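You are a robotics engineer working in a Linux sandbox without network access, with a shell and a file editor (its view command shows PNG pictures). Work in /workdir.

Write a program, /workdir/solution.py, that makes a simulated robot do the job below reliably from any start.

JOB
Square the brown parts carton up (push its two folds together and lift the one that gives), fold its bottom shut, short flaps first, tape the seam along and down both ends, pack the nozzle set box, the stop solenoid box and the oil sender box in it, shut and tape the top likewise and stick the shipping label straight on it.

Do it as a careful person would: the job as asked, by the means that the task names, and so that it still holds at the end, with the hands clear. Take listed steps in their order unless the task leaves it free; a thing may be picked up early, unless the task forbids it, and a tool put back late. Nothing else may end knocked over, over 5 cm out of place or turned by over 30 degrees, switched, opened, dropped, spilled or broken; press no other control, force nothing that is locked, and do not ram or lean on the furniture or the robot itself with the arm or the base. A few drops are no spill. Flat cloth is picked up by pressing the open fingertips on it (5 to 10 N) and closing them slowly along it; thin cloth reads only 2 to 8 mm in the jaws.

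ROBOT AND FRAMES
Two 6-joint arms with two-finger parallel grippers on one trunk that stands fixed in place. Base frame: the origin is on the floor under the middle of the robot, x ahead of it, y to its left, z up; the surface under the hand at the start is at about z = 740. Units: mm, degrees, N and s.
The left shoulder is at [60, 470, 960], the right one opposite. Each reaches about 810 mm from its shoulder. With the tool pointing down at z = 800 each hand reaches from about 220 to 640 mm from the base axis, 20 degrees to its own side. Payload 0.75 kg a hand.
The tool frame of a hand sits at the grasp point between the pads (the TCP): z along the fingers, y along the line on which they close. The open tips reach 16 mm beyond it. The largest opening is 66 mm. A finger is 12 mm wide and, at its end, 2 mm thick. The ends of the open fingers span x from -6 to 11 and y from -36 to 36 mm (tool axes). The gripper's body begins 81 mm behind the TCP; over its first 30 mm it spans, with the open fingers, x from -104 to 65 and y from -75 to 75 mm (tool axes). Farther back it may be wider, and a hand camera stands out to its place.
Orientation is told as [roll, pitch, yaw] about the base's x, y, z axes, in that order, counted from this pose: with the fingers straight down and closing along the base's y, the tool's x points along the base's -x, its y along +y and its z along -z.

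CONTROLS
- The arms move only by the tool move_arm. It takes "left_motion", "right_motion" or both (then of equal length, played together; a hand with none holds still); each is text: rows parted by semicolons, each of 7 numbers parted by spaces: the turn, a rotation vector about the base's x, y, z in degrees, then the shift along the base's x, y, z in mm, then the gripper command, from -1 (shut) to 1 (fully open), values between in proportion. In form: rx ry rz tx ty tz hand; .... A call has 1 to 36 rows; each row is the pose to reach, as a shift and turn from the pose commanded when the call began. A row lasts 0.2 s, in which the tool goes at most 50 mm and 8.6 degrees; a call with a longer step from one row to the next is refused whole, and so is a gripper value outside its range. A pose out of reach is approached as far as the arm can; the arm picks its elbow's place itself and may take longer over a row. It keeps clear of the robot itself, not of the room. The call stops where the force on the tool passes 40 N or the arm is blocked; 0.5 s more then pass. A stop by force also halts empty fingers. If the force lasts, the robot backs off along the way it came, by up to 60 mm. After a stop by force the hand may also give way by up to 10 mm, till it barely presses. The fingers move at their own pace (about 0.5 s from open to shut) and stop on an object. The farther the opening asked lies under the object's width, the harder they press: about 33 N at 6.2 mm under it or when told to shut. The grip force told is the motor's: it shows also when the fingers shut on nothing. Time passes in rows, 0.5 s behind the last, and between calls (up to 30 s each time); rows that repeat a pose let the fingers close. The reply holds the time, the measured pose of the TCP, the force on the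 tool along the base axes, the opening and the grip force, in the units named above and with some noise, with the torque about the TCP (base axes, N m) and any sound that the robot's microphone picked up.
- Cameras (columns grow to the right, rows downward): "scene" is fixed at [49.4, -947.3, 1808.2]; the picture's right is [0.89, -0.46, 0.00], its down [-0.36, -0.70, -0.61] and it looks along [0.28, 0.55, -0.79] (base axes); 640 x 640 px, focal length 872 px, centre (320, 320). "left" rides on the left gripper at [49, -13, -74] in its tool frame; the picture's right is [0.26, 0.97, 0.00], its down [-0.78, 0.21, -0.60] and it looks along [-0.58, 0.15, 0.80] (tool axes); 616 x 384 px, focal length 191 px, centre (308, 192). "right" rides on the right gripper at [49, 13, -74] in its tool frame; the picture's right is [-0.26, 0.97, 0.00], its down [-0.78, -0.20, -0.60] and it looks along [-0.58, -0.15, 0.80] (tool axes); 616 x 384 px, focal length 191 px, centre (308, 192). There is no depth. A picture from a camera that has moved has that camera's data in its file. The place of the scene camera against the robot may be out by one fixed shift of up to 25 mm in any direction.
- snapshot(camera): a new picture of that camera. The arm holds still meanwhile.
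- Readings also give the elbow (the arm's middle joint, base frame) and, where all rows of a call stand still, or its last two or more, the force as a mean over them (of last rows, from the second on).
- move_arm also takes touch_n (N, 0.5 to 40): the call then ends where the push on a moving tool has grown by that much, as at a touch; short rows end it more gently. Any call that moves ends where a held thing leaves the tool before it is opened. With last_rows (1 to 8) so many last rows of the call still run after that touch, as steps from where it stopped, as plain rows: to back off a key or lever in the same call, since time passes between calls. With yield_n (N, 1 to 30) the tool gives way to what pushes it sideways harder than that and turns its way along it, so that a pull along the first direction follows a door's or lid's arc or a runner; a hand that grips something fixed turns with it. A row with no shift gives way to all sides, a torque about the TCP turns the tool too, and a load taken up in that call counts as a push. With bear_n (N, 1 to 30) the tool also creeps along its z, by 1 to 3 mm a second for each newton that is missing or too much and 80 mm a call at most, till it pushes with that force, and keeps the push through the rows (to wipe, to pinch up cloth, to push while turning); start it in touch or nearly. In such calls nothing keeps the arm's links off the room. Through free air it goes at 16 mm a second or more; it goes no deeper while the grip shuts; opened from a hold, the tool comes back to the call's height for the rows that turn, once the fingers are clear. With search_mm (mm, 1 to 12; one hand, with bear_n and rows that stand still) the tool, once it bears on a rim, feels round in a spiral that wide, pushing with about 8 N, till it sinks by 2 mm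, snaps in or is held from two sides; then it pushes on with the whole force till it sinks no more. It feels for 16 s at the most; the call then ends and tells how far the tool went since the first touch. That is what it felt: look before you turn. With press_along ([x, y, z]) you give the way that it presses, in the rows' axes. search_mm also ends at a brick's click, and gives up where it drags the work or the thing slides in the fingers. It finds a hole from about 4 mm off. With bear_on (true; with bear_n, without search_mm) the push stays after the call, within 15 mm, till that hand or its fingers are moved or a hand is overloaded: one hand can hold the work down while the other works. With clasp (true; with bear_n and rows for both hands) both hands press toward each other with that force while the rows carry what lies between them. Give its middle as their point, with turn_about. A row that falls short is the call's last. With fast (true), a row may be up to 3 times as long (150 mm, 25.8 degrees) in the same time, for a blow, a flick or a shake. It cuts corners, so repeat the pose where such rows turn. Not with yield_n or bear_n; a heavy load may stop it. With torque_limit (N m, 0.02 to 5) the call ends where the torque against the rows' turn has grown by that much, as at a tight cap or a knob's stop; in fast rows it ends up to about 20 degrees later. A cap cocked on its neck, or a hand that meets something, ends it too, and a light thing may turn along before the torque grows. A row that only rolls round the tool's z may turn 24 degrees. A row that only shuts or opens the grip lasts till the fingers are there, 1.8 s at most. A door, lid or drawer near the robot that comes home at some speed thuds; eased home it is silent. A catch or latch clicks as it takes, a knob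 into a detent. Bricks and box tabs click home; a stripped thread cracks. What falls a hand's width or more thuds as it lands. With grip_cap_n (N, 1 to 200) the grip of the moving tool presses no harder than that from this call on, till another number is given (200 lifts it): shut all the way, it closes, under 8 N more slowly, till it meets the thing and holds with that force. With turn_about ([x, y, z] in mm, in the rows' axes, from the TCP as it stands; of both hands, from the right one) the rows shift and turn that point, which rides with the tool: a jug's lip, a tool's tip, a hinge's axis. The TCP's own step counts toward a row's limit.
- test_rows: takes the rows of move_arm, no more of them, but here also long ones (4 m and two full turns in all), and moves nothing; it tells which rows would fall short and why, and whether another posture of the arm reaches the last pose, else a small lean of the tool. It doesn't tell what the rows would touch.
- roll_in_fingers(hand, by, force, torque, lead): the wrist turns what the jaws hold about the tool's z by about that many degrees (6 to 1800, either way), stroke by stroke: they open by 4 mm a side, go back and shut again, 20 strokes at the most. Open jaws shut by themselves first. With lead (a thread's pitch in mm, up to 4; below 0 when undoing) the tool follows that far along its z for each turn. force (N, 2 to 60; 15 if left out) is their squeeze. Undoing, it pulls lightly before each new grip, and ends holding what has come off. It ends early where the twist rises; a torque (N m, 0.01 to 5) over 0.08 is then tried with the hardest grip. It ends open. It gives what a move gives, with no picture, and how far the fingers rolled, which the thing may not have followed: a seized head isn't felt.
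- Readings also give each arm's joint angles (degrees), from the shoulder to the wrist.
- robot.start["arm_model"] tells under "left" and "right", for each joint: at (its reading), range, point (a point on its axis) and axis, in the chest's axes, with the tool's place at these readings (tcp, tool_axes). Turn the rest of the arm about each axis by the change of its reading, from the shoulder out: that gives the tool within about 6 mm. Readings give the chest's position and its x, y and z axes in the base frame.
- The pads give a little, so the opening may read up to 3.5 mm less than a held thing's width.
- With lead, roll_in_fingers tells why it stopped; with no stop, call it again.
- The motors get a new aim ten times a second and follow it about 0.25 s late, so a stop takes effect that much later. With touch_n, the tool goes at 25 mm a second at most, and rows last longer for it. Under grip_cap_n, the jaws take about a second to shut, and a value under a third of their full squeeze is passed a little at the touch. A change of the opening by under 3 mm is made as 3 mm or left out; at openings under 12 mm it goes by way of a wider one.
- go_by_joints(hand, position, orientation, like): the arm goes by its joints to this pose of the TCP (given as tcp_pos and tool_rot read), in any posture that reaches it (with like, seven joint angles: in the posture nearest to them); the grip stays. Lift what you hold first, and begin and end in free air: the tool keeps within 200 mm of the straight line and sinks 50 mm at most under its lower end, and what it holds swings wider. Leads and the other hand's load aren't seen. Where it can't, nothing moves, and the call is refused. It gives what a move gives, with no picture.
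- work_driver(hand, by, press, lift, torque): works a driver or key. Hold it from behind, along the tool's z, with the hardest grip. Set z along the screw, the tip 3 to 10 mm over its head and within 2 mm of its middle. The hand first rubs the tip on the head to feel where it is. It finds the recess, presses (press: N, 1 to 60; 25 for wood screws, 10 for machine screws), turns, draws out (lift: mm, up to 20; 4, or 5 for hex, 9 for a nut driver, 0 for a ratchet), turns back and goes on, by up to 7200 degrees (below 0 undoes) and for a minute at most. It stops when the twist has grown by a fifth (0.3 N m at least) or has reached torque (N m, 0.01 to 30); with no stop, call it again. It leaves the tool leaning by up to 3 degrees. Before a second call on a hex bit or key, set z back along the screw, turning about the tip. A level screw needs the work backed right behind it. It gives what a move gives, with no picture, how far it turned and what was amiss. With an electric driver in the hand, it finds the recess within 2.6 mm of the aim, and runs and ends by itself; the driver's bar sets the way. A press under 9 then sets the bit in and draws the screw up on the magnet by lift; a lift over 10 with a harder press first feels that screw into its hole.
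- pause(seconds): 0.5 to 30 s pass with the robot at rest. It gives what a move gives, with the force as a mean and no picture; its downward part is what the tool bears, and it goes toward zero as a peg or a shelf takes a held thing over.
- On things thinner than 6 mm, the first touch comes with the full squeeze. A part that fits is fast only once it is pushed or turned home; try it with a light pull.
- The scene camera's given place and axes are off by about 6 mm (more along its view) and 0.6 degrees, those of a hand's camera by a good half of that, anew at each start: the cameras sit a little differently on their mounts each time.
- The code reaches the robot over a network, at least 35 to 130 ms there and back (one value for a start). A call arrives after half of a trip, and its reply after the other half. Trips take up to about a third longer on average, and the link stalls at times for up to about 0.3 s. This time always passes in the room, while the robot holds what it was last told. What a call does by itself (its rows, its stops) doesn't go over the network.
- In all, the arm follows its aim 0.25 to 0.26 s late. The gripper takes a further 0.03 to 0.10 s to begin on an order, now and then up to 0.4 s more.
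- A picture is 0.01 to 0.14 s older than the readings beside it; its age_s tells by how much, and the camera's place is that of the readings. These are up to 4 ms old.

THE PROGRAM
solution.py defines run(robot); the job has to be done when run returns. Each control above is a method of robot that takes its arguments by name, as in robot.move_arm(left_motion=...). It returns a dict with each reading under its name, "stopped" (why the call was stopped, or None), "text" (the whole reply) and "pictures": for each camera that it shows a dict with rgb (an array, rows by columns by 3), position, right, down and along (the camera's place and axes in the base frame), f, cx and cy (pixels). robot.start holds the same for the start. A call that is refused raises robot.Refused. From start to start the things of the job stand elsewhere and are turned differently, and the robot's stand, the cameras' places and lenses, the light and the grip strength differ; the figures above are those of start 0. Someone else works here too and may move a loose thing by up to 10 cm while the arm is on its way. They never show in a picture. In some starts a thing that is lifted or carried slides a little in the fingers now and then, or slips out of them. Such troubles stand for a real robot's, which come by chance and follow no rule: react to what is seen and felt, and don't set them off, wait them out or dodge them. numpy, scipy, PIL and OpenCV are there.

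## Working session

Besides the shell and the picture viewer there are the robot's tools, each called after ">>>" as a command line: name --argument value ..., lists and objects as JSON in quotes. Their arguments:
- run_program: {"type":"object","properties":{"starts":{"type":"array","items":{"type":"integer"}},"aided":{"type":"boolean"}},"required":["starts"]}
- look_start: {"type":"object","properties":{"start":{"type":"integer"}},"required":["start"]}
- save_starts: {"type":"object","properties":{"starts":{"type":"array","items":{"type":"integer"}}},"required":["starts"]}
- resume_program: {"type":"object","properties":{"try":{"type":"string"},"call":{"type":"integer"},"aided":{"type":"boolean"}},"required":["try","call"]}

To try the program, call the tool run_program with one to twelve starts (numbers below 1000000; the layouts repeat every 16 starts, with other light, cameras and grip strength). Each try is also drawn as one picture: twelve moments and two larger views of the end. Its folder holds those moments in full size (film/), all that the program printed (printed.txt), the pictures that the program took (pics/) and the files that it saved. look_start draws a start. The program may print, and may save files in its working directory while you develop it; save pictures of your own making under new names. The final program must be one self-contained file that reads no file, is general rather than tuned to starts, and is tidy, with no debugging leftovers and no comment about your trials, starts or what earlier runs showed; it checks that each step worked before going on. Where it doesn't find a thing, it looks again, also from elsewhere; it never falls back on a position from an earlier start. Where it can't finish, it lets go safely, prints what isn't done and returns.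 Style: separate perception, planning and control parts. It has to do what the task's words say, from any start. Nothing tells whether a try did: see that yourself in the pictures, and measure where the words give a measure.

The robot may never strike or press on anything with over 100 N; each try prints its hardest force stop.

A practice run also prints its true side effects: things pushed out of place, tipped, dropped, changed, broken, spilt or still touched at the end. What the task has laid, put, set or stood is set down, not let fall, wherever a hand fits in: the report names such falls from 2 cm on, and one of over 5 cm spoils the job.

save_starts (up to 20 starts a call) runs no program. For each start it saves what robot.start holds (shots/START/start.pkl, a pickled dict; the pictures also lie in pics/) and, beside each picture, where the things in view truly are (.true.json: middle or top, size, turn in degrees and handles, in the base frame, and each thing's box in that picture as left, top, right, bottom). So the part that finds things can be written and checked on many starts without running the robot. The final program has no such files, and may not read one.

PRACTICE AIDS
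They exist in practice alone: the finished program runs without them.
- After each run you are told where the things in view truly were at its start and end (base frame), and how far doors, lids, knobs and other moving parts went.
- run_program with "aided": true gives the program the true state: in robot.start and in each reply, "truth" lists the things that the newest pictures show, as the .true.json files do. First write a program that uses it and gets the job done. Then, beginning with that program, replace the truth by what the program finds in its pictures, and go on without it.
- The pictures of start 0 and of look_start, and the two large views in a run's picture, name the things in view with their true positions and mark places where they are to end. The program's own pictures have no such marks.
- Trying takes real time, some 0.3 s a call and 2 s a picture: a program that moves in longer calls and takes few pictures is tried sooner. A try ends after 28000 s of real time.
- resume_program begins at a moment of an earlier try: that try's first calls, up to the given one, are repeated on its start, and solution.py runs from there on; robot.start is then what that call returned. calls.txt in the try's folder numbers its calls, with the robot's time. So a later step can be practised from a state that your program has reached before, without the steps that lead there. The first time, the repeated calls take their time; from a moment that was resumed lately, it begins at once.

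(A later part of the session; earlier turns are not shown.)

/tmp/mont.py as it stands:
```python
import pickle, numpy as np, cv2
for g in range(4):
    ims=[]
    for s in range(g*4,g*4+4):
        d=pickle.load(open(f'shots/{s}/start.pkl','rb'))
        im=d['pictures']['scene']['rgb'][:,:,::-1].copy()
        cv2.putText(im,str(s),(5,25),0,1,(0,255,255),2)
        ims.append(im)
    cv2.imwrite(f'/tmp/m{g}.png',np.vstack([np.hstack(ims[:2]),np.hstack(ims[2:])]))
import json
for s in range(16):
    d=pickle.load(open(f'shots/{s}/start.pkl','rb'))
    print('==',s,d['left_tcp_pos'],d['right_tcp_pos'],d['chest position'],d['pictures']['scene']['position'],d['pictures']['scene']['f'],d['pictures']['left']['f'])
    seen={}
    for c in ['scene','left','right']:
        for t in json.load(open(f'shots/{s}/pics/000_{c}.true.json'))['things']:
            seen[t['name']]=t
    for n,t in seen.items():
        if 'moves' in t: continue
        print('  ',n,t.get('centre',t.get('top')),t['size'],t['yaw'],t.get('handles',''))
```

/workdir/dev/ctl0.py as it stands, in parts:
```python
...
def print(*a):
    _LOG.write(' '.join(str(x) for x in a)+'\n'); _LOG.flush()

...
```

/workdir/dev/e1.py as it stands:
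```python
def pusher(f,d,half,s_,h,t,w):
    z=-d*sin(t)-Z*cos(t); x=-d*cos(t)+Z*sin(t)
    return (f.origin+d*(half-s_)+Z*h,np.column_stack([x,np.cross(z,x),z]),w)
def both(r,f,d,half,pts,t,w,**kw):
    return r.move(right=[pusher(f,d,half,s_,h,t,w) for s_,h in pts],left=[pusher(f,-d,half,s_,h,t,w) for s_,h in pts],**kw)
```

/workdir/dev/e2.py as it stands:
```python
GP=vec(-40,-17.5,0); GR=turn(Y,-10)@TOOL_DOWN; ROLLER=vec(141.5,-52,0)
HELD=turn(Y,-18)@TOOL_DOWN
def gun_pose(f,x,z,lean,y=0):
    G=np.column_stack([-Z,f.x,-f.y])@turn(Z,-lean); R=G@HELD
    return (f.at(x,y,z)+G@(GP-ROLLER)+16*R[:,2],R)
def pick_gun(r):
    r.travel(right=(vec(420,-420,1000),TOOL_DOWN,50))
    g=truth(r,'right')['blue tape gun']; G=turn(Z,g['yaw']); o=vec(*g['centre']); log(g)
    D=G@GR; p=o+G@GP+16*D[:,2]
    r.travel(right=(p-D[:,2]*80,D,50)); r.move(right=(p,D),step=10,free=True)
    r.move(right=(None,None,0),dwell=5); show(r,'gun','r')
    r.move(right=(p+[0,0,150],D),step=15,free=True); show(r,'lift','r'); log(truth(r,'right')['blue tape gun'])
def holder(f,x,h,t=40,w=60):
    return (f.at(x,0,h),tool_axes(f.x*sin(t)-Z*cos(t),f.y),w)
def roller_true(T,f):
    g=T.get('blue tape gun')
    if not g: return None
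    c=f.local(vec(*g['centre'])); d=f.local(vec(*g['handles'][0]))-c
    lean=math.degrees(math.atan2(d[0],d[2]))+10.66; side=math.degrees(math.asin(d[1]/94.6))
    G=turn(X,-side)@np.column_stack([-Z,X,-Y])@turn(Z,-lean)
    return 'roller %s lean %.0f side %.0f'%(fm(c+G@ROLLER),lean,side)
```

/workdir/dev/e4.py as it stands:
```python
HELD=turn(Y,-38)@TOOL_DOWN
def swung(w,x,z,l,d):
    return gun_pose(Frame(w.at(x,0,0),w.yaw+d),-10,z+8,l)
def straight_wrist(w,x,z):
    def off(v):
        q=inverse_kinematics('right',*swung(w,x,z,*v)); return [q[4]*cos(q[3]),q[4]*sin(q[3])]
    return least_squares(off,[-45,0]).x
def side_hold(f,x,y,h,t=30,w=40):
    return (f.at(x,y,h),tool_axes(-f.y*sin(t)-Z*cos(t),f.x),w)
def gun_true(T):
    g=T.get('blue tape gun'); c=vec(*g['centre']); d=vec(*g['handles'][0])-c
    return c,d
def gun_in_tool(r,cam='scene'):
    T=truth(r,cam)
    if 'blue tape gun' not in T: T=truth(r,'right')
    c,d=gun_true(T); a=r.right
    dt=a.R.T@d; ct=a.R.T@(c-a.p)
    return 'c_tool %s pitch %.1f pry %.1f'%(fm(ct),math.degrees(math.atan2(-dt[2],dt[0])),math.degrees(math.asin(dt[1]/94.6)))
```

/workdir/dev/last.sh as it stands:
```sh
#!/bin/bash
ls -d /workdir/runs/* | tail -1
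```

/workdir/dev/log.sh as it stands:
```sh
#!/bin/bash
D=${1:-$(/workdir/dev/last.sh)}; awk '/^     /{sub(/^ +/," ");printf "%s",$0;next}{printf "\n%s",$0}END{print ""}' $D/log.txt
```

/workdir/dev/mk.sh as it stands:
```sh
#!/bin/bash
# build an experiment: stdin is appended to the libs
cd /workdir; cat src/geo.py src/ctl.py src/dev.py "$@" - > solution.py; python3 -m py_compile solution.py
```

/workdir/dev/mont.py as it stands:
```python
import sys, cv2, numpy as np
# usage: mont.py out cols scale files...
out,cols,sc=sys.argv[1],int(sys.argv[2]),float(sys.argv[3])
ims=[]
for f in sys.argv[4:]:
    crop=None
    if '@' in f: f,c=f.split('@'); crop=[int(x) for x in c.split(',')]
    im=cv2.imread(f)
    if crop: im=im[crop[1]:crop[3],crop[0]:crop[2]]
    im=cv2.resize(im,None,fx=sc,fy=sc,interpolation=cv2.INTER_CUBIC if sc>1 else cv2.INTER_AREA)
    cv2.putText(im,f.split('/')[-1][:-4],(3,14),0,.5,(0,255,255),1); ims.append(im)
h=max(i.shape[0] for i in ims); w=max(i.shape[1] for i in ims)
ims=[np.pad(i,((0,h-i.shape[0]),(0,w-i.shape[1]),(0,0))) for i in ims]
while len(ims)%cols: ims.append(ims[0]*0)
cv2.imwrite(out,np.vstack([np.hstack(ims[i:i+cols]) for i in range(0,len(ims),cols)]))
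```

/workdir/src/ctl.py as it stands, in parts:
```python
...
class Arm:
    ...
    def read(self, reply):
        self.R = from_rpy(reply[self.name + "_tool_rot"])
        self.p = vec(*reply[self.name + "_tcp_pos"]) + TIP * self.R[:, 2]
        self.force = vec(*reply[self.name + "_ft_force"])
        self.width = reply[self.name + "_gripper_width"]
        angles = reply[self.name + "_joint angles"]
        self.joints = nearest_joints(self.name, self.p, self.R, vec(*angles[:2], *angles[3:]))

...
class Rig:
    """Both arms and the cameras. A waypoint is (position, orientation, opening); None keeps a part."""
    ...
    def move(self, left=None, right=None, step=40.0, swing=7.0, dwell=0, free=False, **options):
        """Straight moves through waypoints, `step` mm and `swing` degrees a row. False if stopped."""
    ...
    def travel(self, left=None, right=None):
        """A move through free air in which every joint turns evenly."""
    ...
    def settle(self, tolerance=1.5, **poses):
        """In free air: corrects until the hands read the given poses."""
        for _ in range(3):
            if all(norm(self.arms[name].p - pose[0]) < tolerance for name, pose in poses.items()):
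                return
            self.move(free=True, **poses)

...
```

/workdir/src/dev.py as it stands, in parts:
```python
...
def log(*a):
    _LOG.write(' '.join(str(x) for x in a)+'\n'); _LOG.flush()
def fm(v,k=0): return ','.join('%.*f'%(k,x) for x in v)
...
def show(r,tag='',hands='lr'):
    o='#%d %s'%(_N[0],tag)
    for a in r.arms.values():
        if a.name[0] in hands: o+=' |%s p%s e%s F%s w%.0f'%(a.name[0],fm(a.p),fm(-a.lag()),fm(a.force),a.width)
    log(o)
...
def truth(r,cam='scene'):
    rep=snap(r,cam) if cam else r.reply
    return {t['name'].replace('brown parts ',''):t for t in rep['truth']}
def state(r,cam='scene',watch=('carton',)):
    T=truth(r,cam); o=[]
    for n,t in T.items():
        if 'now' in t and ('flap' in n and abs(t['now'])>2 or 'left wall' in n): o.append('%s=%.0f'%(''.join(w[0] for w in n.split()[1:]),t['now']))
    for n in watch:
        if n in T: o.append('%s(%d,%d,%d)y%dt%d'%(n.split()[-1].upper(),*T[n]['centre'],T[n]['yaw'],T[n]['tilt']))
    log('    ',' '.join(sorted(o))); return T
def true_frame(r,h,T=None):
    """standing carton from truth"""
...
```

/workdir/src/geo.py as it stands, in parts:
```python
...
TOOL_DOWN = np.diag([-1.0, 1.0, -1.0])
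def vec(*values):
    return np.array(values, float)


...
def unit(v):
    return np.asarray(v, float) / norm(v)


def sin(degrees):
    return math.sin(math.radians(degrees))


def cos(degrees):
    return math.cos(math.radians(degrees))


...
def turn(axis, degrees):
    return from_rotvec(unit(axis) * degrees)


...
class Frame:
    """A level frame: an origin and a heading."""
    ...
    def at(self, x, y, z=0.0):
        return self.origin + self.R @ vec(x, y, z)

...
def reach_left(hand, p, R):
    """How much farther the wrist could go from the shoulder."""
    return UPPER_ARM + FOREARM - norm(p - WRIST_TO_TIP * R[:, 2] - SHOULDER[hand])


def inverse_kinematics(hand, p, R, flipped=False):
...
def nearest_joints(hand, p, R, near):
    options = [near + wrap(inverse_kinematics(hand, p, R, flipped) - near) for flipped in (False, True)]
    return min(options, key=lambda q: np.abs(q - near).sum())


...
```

```bash
cd /workdir; dev/log.sh; D=$(dev/last.sh); python3 dev/mont.py /tmp/m.png 3 0.8 $D/pics/*right.png
```

```text
start 25,25,84,82,51,80 c_tool -41,17,12 pitch 37.7 pry -12.9
  SND#3 ['heard: rip, snap']
lean0 24,10,70,47,78,115 c_tool -39,20,13 pitch 38.6 pry -13.8
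-55.42941828896971 6.885480887371831
before 52,-19,119,42,26,84 c_tool -37,19,12 pitch 39.0 pry -13.8
after 73,-22,144,34,-21,80 c_tool -34,20,11 pitch 39.4 pry -13.6
wait 73,-22,144,34,-21,80 c_tool -35,16,11 pitch 38.8 pry -13.6
-55 94,-22,132,96,-35,35 c_tool -36,20,10 pitch 38.4 pry -13.9
wait 94,-22,132,96,-35,35 c_tool -33,21,10 pitch 39.0 pry -13.4
-75 119,5,140,75,-70,66 c_tool -33,22,10 pitch 39.2 pry -14.3
wait 119,5,140,75,-70,66 c_tool -31,22,10 pitch 38.6 pry -13.7
```

```bash
cd /workdir; cat >> dev/e4.py <<'E'
class Gun:
    def __init__(s,r):
        T=truth(r)
        if 'blue tape gun' not in T: T=truth(r,'right')
        c,d=gun_true(T); a=r.right; dt=unit(a.R.T@d)
        # gun axes in the tool
        y0=Y-dt*(dt@Y); y0=unit(y0); z=unit(np.cross(-dt,y0)); x=turn(z,-10.66)@(-dt)
        s.G=np.column_stack([x,np.cross(z,x),z]); s.roller=a.R.T@(c-a.p)+s.G@ROLLER
        log('gun',s.G.round(2).tolist(),s.roller)
    def pose(s,w,x,z,l,d=0,y=0):
        f=Frame(w.origin,w.yaw+d)
        R=np.column_stack([-Z,f.x,-f.y])@turn(Z,-l)@s.G.T
        return (w.at(x,y,z)-R@s.roller,R)
    def straight(s,w,x,z):
        def off(v):
            q=inverse_kinematics('right',*s.pose(w,x,z,*v)); return [q[4]*cos(q[3]),q[4]*sin(q[3])]
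        return least_squares(off,[-45,0]).x
def press(r,name,pose,d,want,first=0,most=25):
    a=r.arms[name]; k=first
    while True:
        r.move(**{name:(pose[0]+d*k,*pose[1:])},step=6)
        lag=a.lag()@d
        if lag>want-1.5 or k>=most: break
        k+=max(3,want-max(lag,0))
    log('press',name,round(k),round(lag,1),fm(a.force)); return k-lag
E
dev/mk.sh dev/e1.py dev/e2.py dev/e4.py <<'E'
def run(robot):
    r=Rig(robot); w=Frame((358,-57,915),-12); r.right.opening=0
    r.left.command=(r.left.command[0]-[0,0,12],r.left.command[1])
    r.move(left=holder(w,-30,-16),step=6)
    g=Gun(r)
    G=lambda x,z,l:g.pose(w,x,z,l)
    def go(*pts,st=5,**k):
        r.move(right=[G(*p) for p in pts],step=st,swing=4,**k); show(r,pts[-1],'r'); T=truth(r); log('     ',roller_true(T,w),T.get('carton',{}).get('centre'))
    go((132,-42,10),st=30,free=True)
    go((112,-42,10),(85,-42,10))
    go((85,-15,10),(100,5,10),(100,22,5))
    go((85,22,0),(85,-3,0))
    go((25,-3,0))
    r.move(left=[holder(w,-35,15),holder(w,-70,60)],step=15)
    r.move(left=[side_hold(w,-20,150,60,50),side_hold(w,30,100,30,55),side_hold(w,30,50,18,55)],free=True)
    press(r,'left',side_hold(w,30,50,0,55),-Z,10); state(r)
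    l,d=g.straight(w,25,25); log(l,d); S=lambda l,d:g.pose(w,25,25,l,d)
    r.move(right=[S(0,0),S(l+15,d)],step=20,swing=5,free=True)
    r.move(right=[S(l+2.5,d),S(l-2.5,d),S(l-12,d)],step=40,swing=6,free=True)
    r.move(right=[S(l-12,0)],step=20,swing=4,free=True); log(fm(r.right.joints),gun_in_tool(r))
    go((32,22,-50),free=True)
    go((32,-3,-50))
    go((-30,-3,-50))
    go((-90,-3,-50))
    go((-125,-3,-50),(-130,-20,-75))
    go((-100,-20,-75))
    go((-100,-50,-75))
E
```

```text
(no output)
```

>>> resume_program --try "037_start2" --call 171 --aided true

```text
start 2: the program ran to its end; ended at 301 s after 34 calls; force stops 0; side effects: pk gun is still touched; picture: runs/050_start2/film.png
truly, at the start (base frame, mm): brown parts carton middle [390.0, -63.0, 742.0], turned -94.0 degrees; nozzle set box middle [224.0, 260.0, 756.0], turned 66.0 degrees; brown parts carton inside top [346.0, -60.0, 813.0], turned -94.0 degrees; stop solenoid box middle [317.0, 104.0, 762.0], turned -113.0 degrees; oil sender box middle [335.0, 281.0, 760.0], turned -20.0 degrees; shipping label middle [449.0, 228.0, 815.0], turned -58.0 degrees; label feeder middle [477.0, 245.0, 777.0], turned -58.0 degrees; brown parts carton left bottom flap middle [310.0, -28.0, 748.0], turned to 0.0 degrees (shut 90.0, open 0.0); brown parts carton front bottom flap middle [304.0, -57.0, 742.0], turned to 0.0 degrees (shut 90.0, open 0.0); brown parts carton back bottom flap middle [294.0, -197.0, 751.0], turned to 0.0 degrees (shut 90.0, open 0.0); brown parts carton left wall middle [393.0, -33.0, 748.0], turned to 2.0 degrees (shut 90.0, open 0.0); brown parts carton back wall middle [381.0, -203.0, 751.0], turned to 178.0 degrees (shut 90.0, open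 0.0); brown parts carton left top flap middle [475.0, -39.0, 748.0], turned to 0.0 degrees (shut 90.0, open 0.0); brown parts carton front top flap middle [477.0, -70.0, 742.0], turned to 0.0 degrees (shut 90.0, open 0.0); brown parts carton back top flap middle [467.0, -209.0, 751.0], turned to 0.0 degrees (shut 90.0, open 0.0)
truly, at the end (base frame, mm): brown parts carton middle [378.0, -22.0, 861.0], turned 170.0 degrees; nozzle set box middle [224.0, 260.0, 756.0], turned 66.0 degrees; brown parts carton inside top [365.0, -93.0, 906.0], turned 170.0 degrees; stop solenoid box middle [315.0, 127.0, 762.0], turned -112.0 degrees; oil sender box middle [335.0, 281.0, 760.0], turned -20.0 degrees; shipping label middle [449.0, 228.0, 815.0], turned -58.0 degrees; brown parts carton front bottom flap middle [371.0, -58.0, 912.0], turned to 89.9 degrees (shut 90.0, open 0.0); blue tape gun middle [136.0, -12.0, 958.0], turned -12.0 degrees; brown parts carton left bottom flap middle [429.0, -104.0, 905.0], turned to 94.8 degrees (shut 90.0, open 0.0); brown parts carton right bottom flap middle [298.0, -82.0, 905.0], turned to 95.4 degrees (shut 90.0, open 0.0); brown parts carton back bottom flap middle [355.0, -128.0, 912.0], turned to 90.4 degrees (shut 90.0, open 0.0); brown parts carton left wall middle [463.0, -111.0, 861.0], turned to 88.4 degrees (shut 90.0, open 0.0); brown parts carton front top flap middle [378.0, -22.0, 775.0], turned to -1.4 degrees (shut 90.0, open 0.0); brown parts carton right wall middle [263.0, -75.0, 861.0], turned to 88.4 degrees (shut 90.0, open 0.0); brown parts carton back wall middle [349.0, -163.0, 861.0], turned to 91.6 degrees (shut 90.0, open 0.0); brown parts carton right top flap middle [263.0, -75.0, 779.0], turned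 to -0.0 degrees (shut 90.0, open 0.0)
truly, parts that move: brown parts carton left bottom flap turns from 90 (shut) to 0 (open) degrees: 0 at the start, 0 to 94.9 on the way, 94.8 at the end; brown parts carton front bottom flap turns from 90 (shut) to 0 (open) degrees: 0 at the start, 0 to 90.1 on the way, 89.9 at the end; brown parts carton back bottom flap turns from 90 (shut) to 0 (open) degrees: 0 at the start, 0 to 90.6 on the way, 90.4 at the end; brown parts carton left wall turns from 90 (shut) to 0 (open) degrees: 2 at the start, 2 to 88.4 on the way, 88.4 at the end; brown parts carton back wall turns from 90 (shut) to 0 (open) degrees: 178 at the start, 91.6 to 178 on the way, 91.6 at the end; brown parts carton left top flap turns from 90 (shut) to 0 (open) degrees: 0 at the start, 0 to 0 on the way, -0 at the end; brown parts carton front top flap turns from 90 (shut) to 0 (open) degrees: 0 at the start, -5.8 to 2.6 on the way, -1.4 at the end; brown parts carton back top flap turns from 90 (shut) to 0 (open) degrees: 0 at the start, 0 to 0 on the way, 0 at the end
```

```bash
cd /workdir; dev/log.sh; D=$(dev/last.sh);  tail -1 $D/calls.txt; python3 dev/mont.py /tmp/m.png 3 0.8 $(ls $D/pics/*scene.png | tail -6 | sed 's/$/@74,150,640,534/')
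```

```text
gun [[-0.79, 0.04, -0.61], [0.05, 1.0, 0.0], [0.61, -0.03, -0.79]] [-154.4  -27.9  100.7]
#3 (132, -42, 10) |r p559,-85,1032 e-0,-0,-0 F-11,-4,-7 w22 roller 134,-0,-54 lean 11 side 0 [375.0, 12.0, 861.0]
  SND#5 ['heard: rip']
#5 (85, -42, 10) |r p521,-81,1044 e10,-7,-2 F14,2,-3 w22 roller 114,-3,-50 lean 5 side -1 [375.0, 11.0, 861.0]
  SND#7 ['heard: rip']
#7 (100, 22, 5) |r p512,-72,1111 e1,2,-4 F11,5,-0 w22 roller 105,7,18 lean 4 side -1 [374.0, 11.0, 861.0]
  SND#9 ['heard: rip']
#9 (85, -3, 0) |r p478,-66,1108 e-2,1,14 F7,3,4 w22 roller 90,10,10 lean -2 side -3 [374.0, 11.0, 861.0]
  SND#11 ['heard: rip, rip']
#11 (25, -3, 0) |r p423,-55,1108 e1,0,14 F5,3,5 w22 roller 32,12,11 lean -2 side -3 [374.0, 11.0, 861.0]
press left 0 10.9 -2,7,10 CARTON(372,-12,861)y168t90 bbf=91 fbf=90 ftf=-6 lbf=95 lw=88 rbf=96
-55.71869035120912 18.656853158096567
  STOP#18 None ["right hand out of reach, approached as far as the arm can: row 4 (row 4: the arm can't take that pose from this posture; short by 13.0 mm and 4.0 degrees)"]
86,-2,123,76,-43,52 c_tool -35,20,9 pitch 38.0 pry -13.5
#21 (32, 22, -50) |r p281,-23,1081 e-0,-0,-0 F-1,1,-7 w22 roller 34,-0,27 lean -51 side 0 [372.0, -12.0, 861.0]
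#23 (32, -3, -50) |r p279,-26,1062 e-1,-2,4 F-1,1,2 w22 roller 33,-1,9 lean -51 side -0 [372.0, -12.0, 861.0]
#25 (-30, -3, -50) |r p218,-13,1062 e-0,-2,5 F-0,-5,-3 w22 roller -30,-1,10 lean -51 side -0 [372.0, -12.0, 861.0]
  SND#27 ['heard: snap']
#27 (-90, -3, -50) |r p159,-2,1062 e-1,-2,4 F2,-4,-3 w22 roller -89,-1,10 lean -51 side -0 [372.0, -12.0, 861.0]
#29 (-130, -20, -75) |r p72,17,978 e0,-3,0 F2,-5,-4 w22 roller -135,-1,-13 lean -75 side -0 [372.0, -12.0, 861.0]
#31 (-100, -20, -75) |r p99,10,976 e-2,-3,-2 F-3,5,-7 w22 roller -108,-2,-16 lean -74 side -0 [374.0, -21.0, 861.0]
#33 (-100, -50, -75) |r p102,9,948 e1,-4,-0 F-1,2,-2 w22 roller -104,-1,-45 lean -75 side -0 [378.0, -22.0, 861.0]
205 300.7 s snapshot
```

View /tmp/m.png

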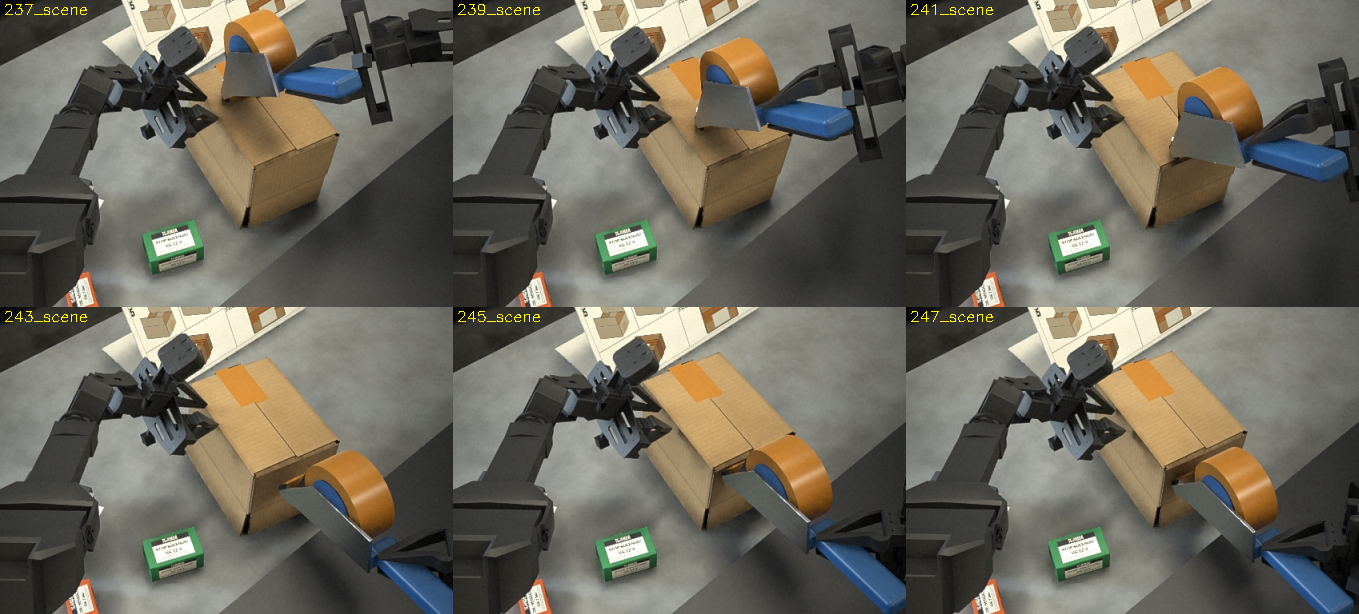

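```bash
cd /workdir; dev/mk.sh dev/e1.py dev/e2.py dev/e4.py <<'E'
def run(robot):
    r=Rig(robot); w=Frame((358,-57,915),-12); r.right.opening=0
    r.left.command=(r.left.command[0]-[0,0,12],r.left.command[1])
    r.move(left=holder(w,-30,-16),step=6)
    g=Gun(r)
    G=lambda x,z,l:g.pose(w,x,z,l,0,-5)
    def go(*pts,st=5,look=True,**k):
        r.move(right=[G(*p) for p in pts],step=st,swing=4,**k); show(r,pts[-1],'r')
        if look: T=truth(r); log('     ',roller_true(T,w),T.get('carton',{}).get('centre'))
    go((132,-36,10),st=30,free=True,look=0)
    go((112,-42,10),(85,-42,10),look=0)
    go((85,-15,10),(100,5,10),(100,22,5),look=0)
    go((85,22,0),(85,-3,0),look=0)
    go((25,-3,0))
    r.move(left=[holder(w,-35,15),holder(w,-70,70)],step=15,free=True)
    r.move(left=[side_hold(w,-20,150,70,50),side_hold(w,30,100,50,55)],free=True)
    r.move(left=side_hold(w,30,45,30,55),free=True)
    press(r,'left',side_hold(w,30,45,0,55),-Z,10); state(r)
    l,d=g.straight(w,25,25); log(l,d); S=lambda l,d:g.pose(w,25,25,l,d,-5)
    r.move(right=[S(0,0),S(l+15,d)],step=20,swing=5,free=True)
    r.move(right=[S(l+4,d),S(l-4,d),S(l-12,d)],step=45,swing=8.1,free=True)
    r.move(right=[S(l-12,0)],step=20,swing=4,free=True); log(fm(r.right.joints))
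    go((32,22,-50),free=True)
    go((32,-8,-50),(15,-8,-50),look=0)
    go((15,-14,-50),(-5,-14,-50),look=0)
    go((-5,-20,-50),(-30,-20,-50))
    go((-85,-20,-50))
    go((-125,-10,-50),(-130,-20,-75))
    go((-104,-20,-75))
    go((-98,-20,-75))
    go((-98,-52,-75))
E
```

```text
(no output)
```

>>> resume_program --try "037_start2" --call 171 --aided true

```text
start 2: the program ran to its end; ended at 305 s after 32 calls; force stops 0; side effects: pk carton front bottom is still touched; pk gun is still touched; picture: runs/051_start2/film.png
truly, at the start (base frame, mm): brown parts carton middle [390.0, -63.0, 742.0], turned -94.0 degrees; nozzle set box middle [224.0, 260.0, 756.0], turned 66.0 degrees; brown parts carton inside top [346.0, -60.0, 813.0], turned -94.0 degrees; stop solenoid box middle [317.0, 104.0, 762.0], turned -113.0 degrees; oil sender box middle [335.0, 281.0, 760.0], turned -20.0 degrees; shipping label middle [449.0, 228.0, 815.0], turned -58.0 degrees; label feeder middle [477.0, 245.0, 777.0], turned -58.0 degrees; brown parts carton left bottom flap middle [310.0, -28.0, 748.0], turned to 0.0 degrees (shut 90.0, open 0.0); brown parts carton front bottom flap middle [304.0, -57.0, 742.0], turned to 0.0 degrees (shut 90.0, open 0.0); brown parts carton back bottom flap middle [294.0, -197.0, 751.0], turned to 0.0 degrees (shut 90.0, open 0.0); brown parts carton left wall middle [393.0, -33.0, 748.0], turned to 2.0 degrees (shut 90.0, open 0.0); brown parts carton back wall middle [381.0, -203.0, 751.0], turned to 178.0 degrees (shut 90.0, open 0.0); brown parts carton left top flap middle [475.0, -39.0, 748.0], turned to 0.0 degrees (shut 90.0, open 0.0); brown parts carton front top flap middle [477.0, -70.0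, 742.0], turned to 0.0 degrees (shut 90.0, open 0.0); brown parts carton back top flap middle [467.0, -209.0, 751.0], turned to 0.0 degrees (shut 90.0, open 0.0)
truly, at the end (base frame, mm): brown parts carton middle [380.0, 12.0, 861.0], turned 170.0 degrees; nozzle set box middle [224.0, 260.0, 756.0], turned 66.0 degrees; brown parts carton inside top [367.0, -58.0, 906.0], turned 170.0 degrees; stop solenoid box middle [315.0, 127.0, 762.0], turned -112.0 degrees; oil sender box middle [335.0, 281.0, 760.0], turned -20.0 degrees; shipping label middle [449.0, 228.0, 815.0], turned -58.0 degrees; brown parts carton front bottom flap middle [373.0, -23.0, 912.0], turned to 90.3 degrees (shut 90.0, open 0.0); brown parts carton left bottom flap middle [431.0, -69.0, 905.0], turned to 94.9 degrees (shut 90.0, open 0.0); blue tape gun middle [132.0, -15.0, 956.0], turned -10.0 degrees; brown parts carton back bottom flap middle [357.0, -93.0, 912.0], turned to 90.4 degrees (shut 90.0, open 0.0); brown parts carton right bottom flap middle [300.0, -47.0, 905.0], turned to 95.5 degrees (shut 90.0, open 0.0); brown parts carton left wall middle [465.0, -76.0, 861.0], turned to 88.4 degrees (shut 90.0, open 0.0); brown parts carton back wall middle [351.0, -128.0, 861.0], turned to 91.6 degrees (shut 90.0, open 0.0); brown parts carton right wall middle [265.0, -40.0, 861.0], turned to 88.4 degrees (shut 90.0, open 0.0); brown parts carton front top flap middle [380.0, 11.0, 775.0], turned to 1.5 degrees (shut 90.0, open 0.0); brown parts carton right top flap middle [265.0, -40.0, 779.0], turned to -0.0 degrees (shut 90.0, open 0.0)
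truly, parts that move: brown parts carton left bottom flap turns from 90 (shut) to 0 (open) degrees: 0 at the start, 0 to 94.9 on the way, 94.9 at the end; brown parts carton front bottom flap turns from 90 (shut) to 0 (open) degrees: 0 at the start, 0 to 90.3 on the way, 90.3 at the end; brown parts carton back bottom flap turns from 90 (shut) to 0 (open) degrees: 0 at the start, 0 to 90.7 on the way, 90.4 at the end; brown parts carton left wall turns from 90 (shut) to 0 (open) degrees: 2 at the start, 2 to 88.4 on the way, 88.4 at the end; brown parts carton back wall turns from 90 (shut) to 0 (open) degrees: 178 at the start, 91.6 to 178 on the way, 91.6 at the end; brown parts carton left top flap turns from 90 (shut) to 0 (open) degrees: 0 at the start, 0 to 0 on the way, -0 at the end; brown parts carton front top flap turns from 90 (shut) to 0 (open) degrees: 0 at the start, -0.5 to 2.2 on the way, 1.5 at the end; brown parts carton back top flap turns from 90 (shut) to 0 (open) degrees: 0 at the start, 0 to 0 on the way, 0 at the end
```

```bash
cd /workdir; dev/log.sh; D=$(dev/last.sh);  tail -1 $D/calls.txt; python3 dev/mont.py /tmp/m.png 3 0.8 $(ls $D/pics/*scene.png | tail -6 | sed 's/$/@74,150,640,534/')
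```

```text
gun [[-0.79, 0.04, -0.61], [0.05, 1.0, 0.0], [0.61, -0.03, -0.79]] [-154.4  -27.9  100.7]
#3 (132, -36, 10) |r p558,-90,1038 e-0,-0,-0 F-10,-5,-7 w22
  SND#4 ['heard: rip']
#4 (85, -42, 10) |r p518,-86,1045 e8,-8,-1 F15,3,-2 w22
  SND#5 ['heard: rip']
#5 (100, 22, 5) |r p510,-77,1111 e1,1,-5 F11,6,-1 w22
  SND#6 ['heard: rip']
#6 (85, -3, 0) |r p476,-70,1108 e-3,2,14 F8,4,4 w22
  SND#7 ['heard: rip, rip']
#7 (25, -3, 0) |r p420,-59,1108 e-1,0,14 F6,4,5 w22 roller 33,7,11 lean -2 side -3 [375.0, 11.0, 861.0]
press left 0 17.6 2,-1,12 CARTON(375,15,861)y167t90 bbf=91 fbf=90 lbf=95 lw=88 rbf=97
-55.71869035120912 18.656853158096567
86,0,123,76,-43,53
#17 (32, 22, -50) |r p278,-29,1081 e-0,-0,-0 F-0,1,-7 w22 roller 34,-2,29 lean -52 side -1 [375.0, 15.0, 861.0]
  SND#19 ['heard: rip']
#19 (15, -8, -50) |r p264,-27,1059 e2,-1,6 F3,3,1 w22
  SND#20 ['heard: rip']
#20 (-5, -14, -50) |r p244,-24,1054 e2,-2,8 F2,-1,3 w22
  SND#21 ['heard: rip']
#21 (-30, -20, -50) |r p220,-17,1052 e3,-1,12 F0,-5,1 w22 roller -16,2,8 lean -55 side -3 [375.0, 15.0, 861.0]
  SND#23 ['heard: rip, rip']
#23 (-85, -20, -50) |r p166,-7,1051 e2,-2,10 F3,-5,0 w22 roller -69,3,9 lean -56 side -3 [375.0, 15.0, 861.0]
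  SND#25 ['heard: rip']
#25 (-130, -20, -75) |r p72,13,981 e1,-2,3 F3,-6,-4 w22 roller -133,-3,-12 lean -75 side -2 [375.0, 15.0, 861.0]
  SND#27 ['heard: rip']
#27 (-104, -20, -75) |r p91,9,978 e-5,-0,0 F-7,5,-6 w22 roller -116,-2,-18 lean -73 side -2 [376.0, 14.0, 861.0]
#29 (-98, -20, -75) |r p97,7,978 e-5,-1,-0 F-7,5,-6 w22 roller -109,-1,-18 lean -73 side -2 [380.0, 12.0, 861.0]
  SND#31 ['heard: rip']
#31 (-98, -52, -75) |r p97,6,948 e-4,-2,2 F-5,1,-1 w22 roller -110,-2,-51 lean -73 side -2 [380.0, 12.0, 861.0]
203 304.6 s snapshot
```

View /tmp/m.png

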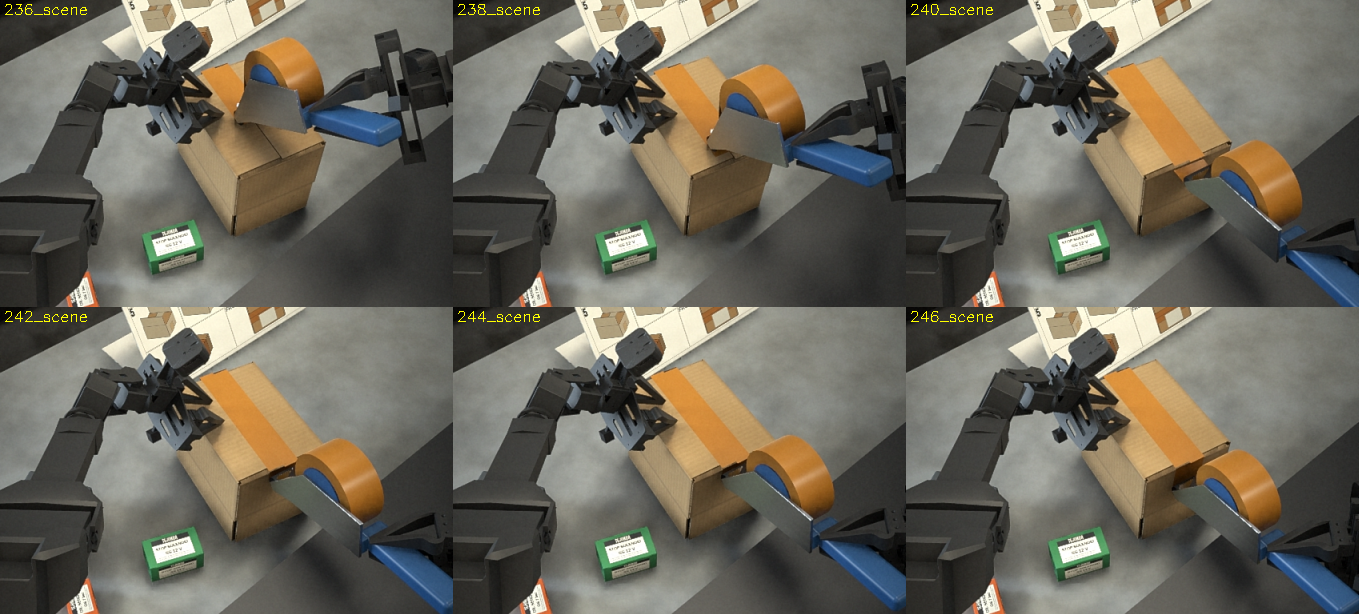

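```bash
cd /workdir; cat >> dev/e4.py <<'E'
class Gun0(Gun):
    def __init__(s):
        u,_,v=np.linalg.svd(np.array([[-0.79, 0.04, -0.61], [0.05, 1.0, 0.0], [0.61, -0.03, -0.79]])); s.G=u@v; s.roller=vec(-154.4,-27.9,100.7)
E
dev/mk.sh dev/e1.py dev/e2.py dev/e4.py <<'E'
def run(robot):
    r=Rig(robot); w=Frame((358,-57,915),-12); r.right.opening=0; r.left.opening=40
    g=Gun0()
    G=lambda x,z,l:g.pose(w,x,z,l,0,-5)
    def go(*pts,st=5,look=True,**k):
        r.move(right=[G(*p) for p in pts],step=st,swing=3,**k); show(r,pts[-1],'r')
        if look: T=truth(r); log('     ',roller_true(T,w),T.get('carton',{}).get('centre'))
    go((-104,-50,-55))
    go((-104,-50,-42))
    go((-106,-50,-32))
    go((-108,-50,-22))
    go((-108,-60,-22))
    go((-150,-60,-22))
    go((-170,0,-22),st=15)
E
```

```text
(no output)
```

>>> resume_program --try "051_start2" --call 203 --aided true

```text
start 2: the program ran to its end; ended at 320 s after 14 calls; force stops 0; side effects: pk carton front bottom is still touched; pk gun is still touched; picture: runs/052_start2/film.png
truly, at the start (base frame, mm): brown parts carton middle [390.0, -63.0, 742.0], turned -94.0 degrees; nozzle set box middle [224.0, 260.0, 756.0], turned 66.0 degrees; brown parts carton inside top [346.0, -60.0, 813.0], turned -94.0 degrees; stop solenoid box middle [317.0, 104.0, 762.0], turned -113.0 degrees; oil sender box middle [335.0, 281.0, 760.0], turned -20.0 degrees; shipping label middle [449.0, 228.0, 815.0], turned -58.0 degrees; label feeder middle [477.0, 245.0, 777.0], turned -58.0 degrees; brown parts carton left bottom flap middle [310.0, -28.0, 748.0], turned to 0.0 degrees (shut 90.0, open 0.0); brown parts carton front bottom flap middle [304.0, -57.0, 742.0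], turned to 0.0 degrees (shut 90.0, open 0.0); brown parts carton back bottom flap middle [294.0, -197.0, 751.0], turned to 0.0 degrees (shut 90.0, open 0.0); brown parts carton left wall middle [393.0, -33.0, 748.0], turned to 2.0 degrees (shut 90.0, open 0.0); brown parts carton back wall middle [381.0, -203.0, 751.0], turned to 178.0 degrees (shut 90.0, open 0.0); brown parts carton left top flap middle [475.0, -39.0, 748.0], turned to 0.0 degrees (shut 90.0, open 0.0); brown parts carton front top flap middle [477.0, -70.0, 742.0], turned to 0.0 degrees (shut 90.0, open 0.0); brown parts carton back top flap middle [467.0, -209.0, 751.0], turned to 0.0 degrees (shut 90.0, open 0.0)
truly, at the end (base frame, mm): brown parts carton middle [383.0, 10.0, 861.0], turned 171.0 degrees; nozzle set box middle [224.0, 260.0, 756.0], turned 66.0 degrees; brown parts carton inside top [372.0, -61.0, 906.0], turned 171.0 degrees; stop solenoid box middle [315.0, 127.0, 762.0], turned -112.0 degrees; oil sender box middle [335.0, 281.0, 760.0], turned -20.0 degrees; shipping label middle [449.0, 228.0, 815.0], turned -58.0 degrees; brown parts carton front bottom flap middle [377.0, -25.0, 912.0], turned to 90.4 degrees (shut 90.0, open 0.0); brown parts carton left bottom flap middle [435.0, -70.0, 905.0], turned to 94.8 degrees (shut 90.0, open 0.0); blue tape gun middle [192.0, -29.0, 1057.0], turned -17.0 degrees; brown parts carton back bottom flap middle [362.0, -96.0, 912.0], turned to 90.3 degrees (shut 90.0, open 0.0); brown parts carton right bottom flap middle [304.0, -51.0, 905.0], turned to 95.5 degrees (shut 90.0, open 0.0); brown parts carton left wall middle [470.0, -77.0, 861.0], turned to 88.4 degrees (shut 90.0, open 0.0); brown parts carton back wall middle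 [357.0, -131.0, 861.0], turned to 91.6 degrees (shut 90.0, open 0.0); brown parts carton right wall middle [269.0, -45.0, 861.0], turned to 88.4 degrees (shut 90.0, open 0.0); brown parts carton front top flap middle [382.0, 9.0, 775.0], turned to 0.8 degrees (shut 90.0, open 0.0); brown parts carton right top flap middle [269.0, -45.0, 779.0], turned to -0.0 degrees (shut 90.0, open 0.0)
truly, parts that move: brown parts carton left bottom flap turns from 90 (shut) to 0 (open) degrees: 0 at the start, 0 to 94.9 on the way, 94.8 at the end; brown parts carton front bottom flap turns from 90 (shut) to 0 (open) degrees: 0 at the start, 0 to 90.4 on the way, 90.4 at the end; brown parts carton back bottom flap turns from 90 (shut) to 0 (open) degrees: 0 at the start, 0 to 90.7 on the way, 90.3 at the end; brown parts carton left wall turns from 90 (shut) to 0 (open) degrees: 2 at the start, 2 to 88.4 on the way, 88.4 at the end; brown parts carton back wall turns from 90 (shut) to 0 (open) degrees: 178 at the start, 91.6 to 178 on the way, 91.6 at the end; brown parts carton left top flap turns from 90 (shut) to 0 (open) degrees: 0 at the start, 0 to 0 on the way, -0 at the end; brown parts carton front top flap turns from 90 (shut) to 0 (open) degrees: 0 at the start, -0.5 to 2.2 on the way, 0.8 at the end; brown parts carton back top flap turns from 90 (shut) to 0 (open) degrees: 0 at the start, 0 to 0 on the way, 0 at the end
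```

```bash
cd /workdir; dev/log.sh; D=$(dev/last.sh);  tail -1 $D/calls.txt; python3 dev/mont.py /tmp/m.png 3 1.2 $(ls $D/pics/*scene.png | tail -6 | sed 's/$/@280,230,640,500/')
```

```text
#1 (-104, -50, -55) |r p135,-0,992 e2,-1,-8 F-4,0,-8 w22 roller -106,-6,-54 lean -54 side 0 [382.0, 10.0, 861.0]
#3 (-104, -50, -42) |r p167,-5,1018 e1,1,-7 F-4,2,-7 w22 roller -105,-3,-55 lean -41 side -0 [382.0, 10.0, 861.0]
  SND#5 ['heard: snap']
#5 (-106, -50, -32) |r p194,-11,1035 e1,1,-4 F-5,3,-6 w22 roller -111,-5,-53 lean -30 side 0 [382.0, 9.0, 861.0]
#7 (-108, -50, -22) |r p220,-15,1049 e-1,4,1 F-6,0,-2 w22 roller -116,-3,-49 lean -20 side -0 [382.0, 10.0, 861.0]
#9 (-108, -60, -22) |r p220,-13,1045 e-1,5,8 F-9,2,9 w22 roller -123,-1,-54 lean -18 side -0 [383.0, 10.0, 861.0]
#11 (-150, -60, -22) |r p190,-11,1029 e9,-2,-9 F-0,-4,-4 w22 roller -148,-8,-68 lean -20 side 1 [383.0, 10.0, 861.0]
#13 (-170, 0, -22) |r p168,-7,1088 e8,-2,-10 F1,0,-7 w22 roller -169,-10,-9 lean -20 side 1 [383.0, 10.0, 861.0]
217 319.7 s snapshot
```

View /tmp/m.png

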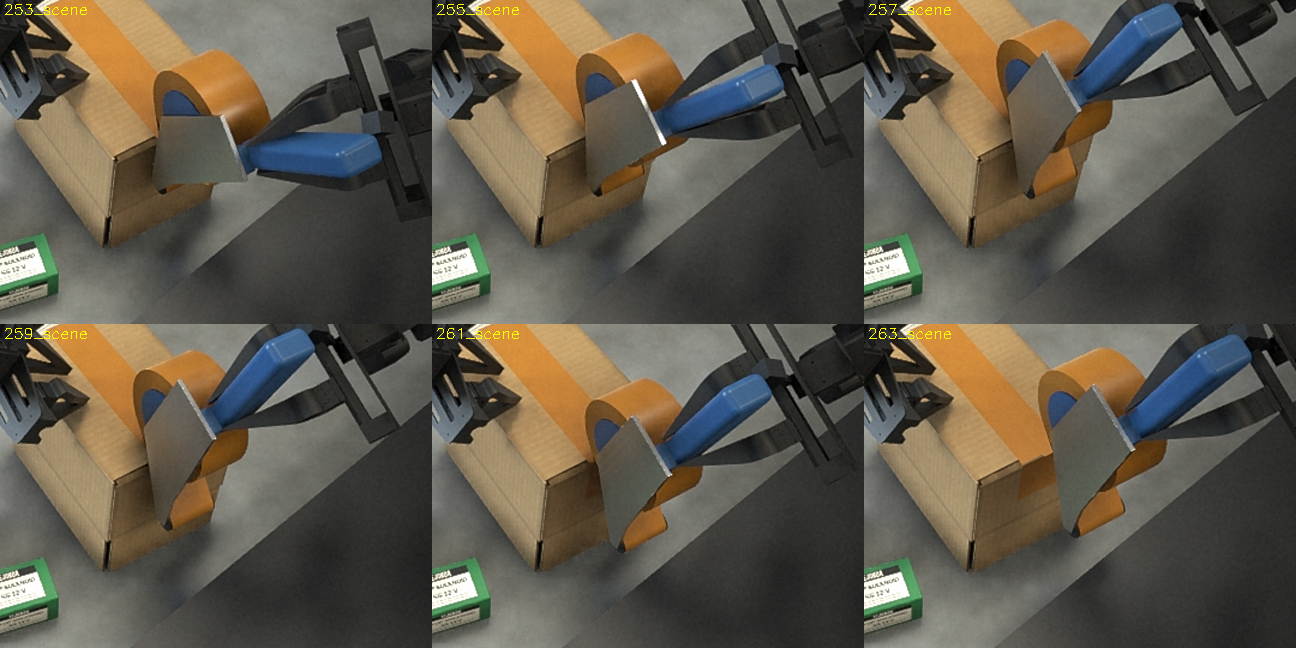

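```bash
cd /workdir; grep -m2 "blue tape" runs/037_start2/log.txt | cut -c1-200; cat > dev/e5.py <<'E'
def clasp_pose(c,f,side,tilt,roll,gap,w):
    """side=+1 left wall"""
    d=f.y*side; z=-d*cos(tilt)-Z*sin(tilt); x=-d*sin(tilt)+Z*cos(tilt)
    R=turn(f.y,roll)@np.column_stack([x,np.cross(z,x),z])
    return (c+d*(gap+6*abs(sin(tilt))),R,w)
E
cat > /tmp/a.py <<'E'
exec(open('src/geo.py').read()); exec(open('dev/e5.py').read())
np.set_printoptions(precision=0,suppress=True,linewidth=170)
for yaw in (-10,0):
  f=Frame((360,-60,0),yaw)
  for hand,side in (('left',1),('right',-1)):
    for sg in (1,-1):
      print(yaw,hand,sg); q=vec(0,0,90,0,80,0)
      for z,t,ro in [(851,45,0),(950,45,0),(950,0,0),(950,0,60),(950,0,120),(950,0,180),(950,-45,180),(805,-45,180)]:
        p,R,_=clasp_pose(f.at(0,0,z),f,side,t,sg*ro,73,60)
        q=inverse_kinematics(hand,p,R) if ro==0 else nearest_joints(hand,p,R,q)
        if yaw==-10 and (sg==1 or ro>0): print('   ',z,t,ro,q,round(reach_left(hand,p,R)))
E
python3 /tmp/a.py
```

```text
{'name': 'blue tape gun', 'centre': [398.0, -516.0, 769.0], 'size': [307.0, 125.0, 58.0], 'yaw': 29.0, 'tilt': 0, 'foot_top_z': [740.0, 798.0], 'handles': [[325.0, -576.0, 769.0]]}
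{'name': 'blue tape gun', 'centre': [398.0, -515.0, 896.0], 'size': [307.0, 125.0, 58.0], 'yaw': 31.0, 'tilt': 29, 'foot_top_z': [794.0, 999.0], 'handles': [[338.0, -572.0, 943.0]]}
-10 left 1
    851 45 0 [42. 33. 93. 60. 44. 81.] 148
    950 45 0 [42. 24. 87. 49. 53. 97.] 128
    950 0 0 [ 35.  36. 101. 109.  73.  40.] 178
    950 0 60 [ 35.  36. 101. 109.  73. 100.] 178
    950 0 120 [ 35.  36. 101. 109.  73. 160.] 178
    950 0 180 [ 35.  36. 101. 109.  73. 220.] 178
    950 -45 180 [ 42.  24.  87.  49.  53. 277.] 128
    805 -45 180 [ 42.  38.  94.  65.  41. 253.] 150
-10 left -1
    950 0 60 [ 35.  36. 101. 109.  73. -20.] 178
    950 0 120 [ 35.  36. 101. 109.  73. -80.] 178
    950 0 180 [  35.   36.  101.  109.   73. -140.] 178
    950 -45 180 [ 42.  24.  87.  49.  53. -83.] 128
    805 -45 180 [  42.   38.   94.   65.   41. -107.] 150
-10 right 1
    851 45 0 [ 35.  14. 127.  84.  30.  62.] 285
    950 45 0 [ 35.   1. 121.  56.  37.  96.] 257
    950 0 0 [ 27.  19. 136. 124.  76.  20.] 326
    950 0 60 [ 27.  19. 136. 124.  76.  80.] 326
    950 0 120 [ 27.  19. 136. 124.  76. 140.] 326
    950 0 180 [ 27.  19. 136. 124.  76. 200.] 326
    950 -45 180 [ 35.   1. 121.  56.  37. 276.] 257
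    805 -45 180 [ 35.  22. 128.  99.  30. 225.] 287
-10 right -1
    950 0 60 [ 27.  19. 136. 124.  76. -40.] 326
    950 0 120 [  27.   19.  136.  124.   76. -100.] 326
    950 0 180 [  27.   19.  136.  124.   76. -160.] 326
    950 -45 180 [ 35.   1. 121.  56.  37. -84.] 257
    805 -45 180 [  35.   22.  128.   99.   30. -135.] 287
0 left 1
0 left -1
0 right 1
0 right -1
```

```bash
cd /workdir; dev/mk.sh dev/e1.py dev/e2.py dev/e4.py dev/e5.py <<'E'
def run(robot):
    r=Rig(robot); w=Frame((358,-57,915),-12); r.right.opening=0; r.left.opening=40
    g=Gun0()
    r.move(left=(r.left.p+[0,30,60],None),right=g.pose(w,-160,70,-30),step=20,free=True)
    r.travel(left=(vec(380,300,1050),TOOL_DOWN,60))
    l,d=g.straight(w,-20,80); log(l,d); S=lambda l,d:g.pose(w,-20,80,l,d)
    r.move(right=[S(l-12,d)],step=30,swing=5,free=True)
    r.move(right=[S(l-4,d),S(l+4,d),S(l+15,d)],step=45,swing=8.1,free=True); log(fm(r.right.joints))
    r.move(right=[S(0,0)],free=True); log(fm(r.right.joints))
    G=turn(Z,29); R=G@g.G.T; p=vec(398,-516,769)+G@ROLLER-R@g.roller
    r.travel(right=(p+[0,0,150],R,0)); log(gun_in_tool(r,'right'))
    r.move(right=(p+[0,0,25],R),free=True); log(truth(r,'right')['blue tape gun'])
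    r.move(right=(p+[0,0,-5],R),step=5); show(r,'down','r'); log(truth(r,'right')['blue tape gun'])
    r.move(right=(None,None,50),dwell=3); r.move(right=(p+[0,0,10],R),step=10); r.move(right=(p+[0,0,150],R),free=True); log(truth(r,'right')['blue tape gun'])
    f=true_frame(r,0); log(f.origin,f.yaw)
    def C(z,t,ro,gap): return dict(left=clasp_pose(f.at(0,0,z),f,1,t,ro,gap,0),right=clasp_pose(f.at(0,0,z),f,-1,t,ro,gap,60))
    r.travel(**C(1000,45,0,110)); r.move(**C(855,45,0,100),free=True); r.settle(**C(855,45,0,90)); state(r)
    r.move(**C(855,45,0,66),step=4); show(r,'clasp'); state(r)
    r.move(**C(925,45,0,66),step=15); show(r,'lift'); state(r)
    for a in (30,60,90,120,150,180):
        pts=[C(925,45*cos(b),-b,66) for b in np.linspace(a-30,a,7)[1:]]
        r.move(left=[p['left'] for p in pts],right=[p['right'] for p in pts]); show(r,a); 
        if a%90==0: state(r)
    r.move(**C(815,-45,-180,66),step=15); r.move(**C(798,-45,-180,66),step=4); show(r,'down'); state(r)
    r.move(**C(800,-45,-180,95),step=8); r.move(**C(1000,-45,-180,120),free=True); state(r)
E
```

```text
(no output)
```

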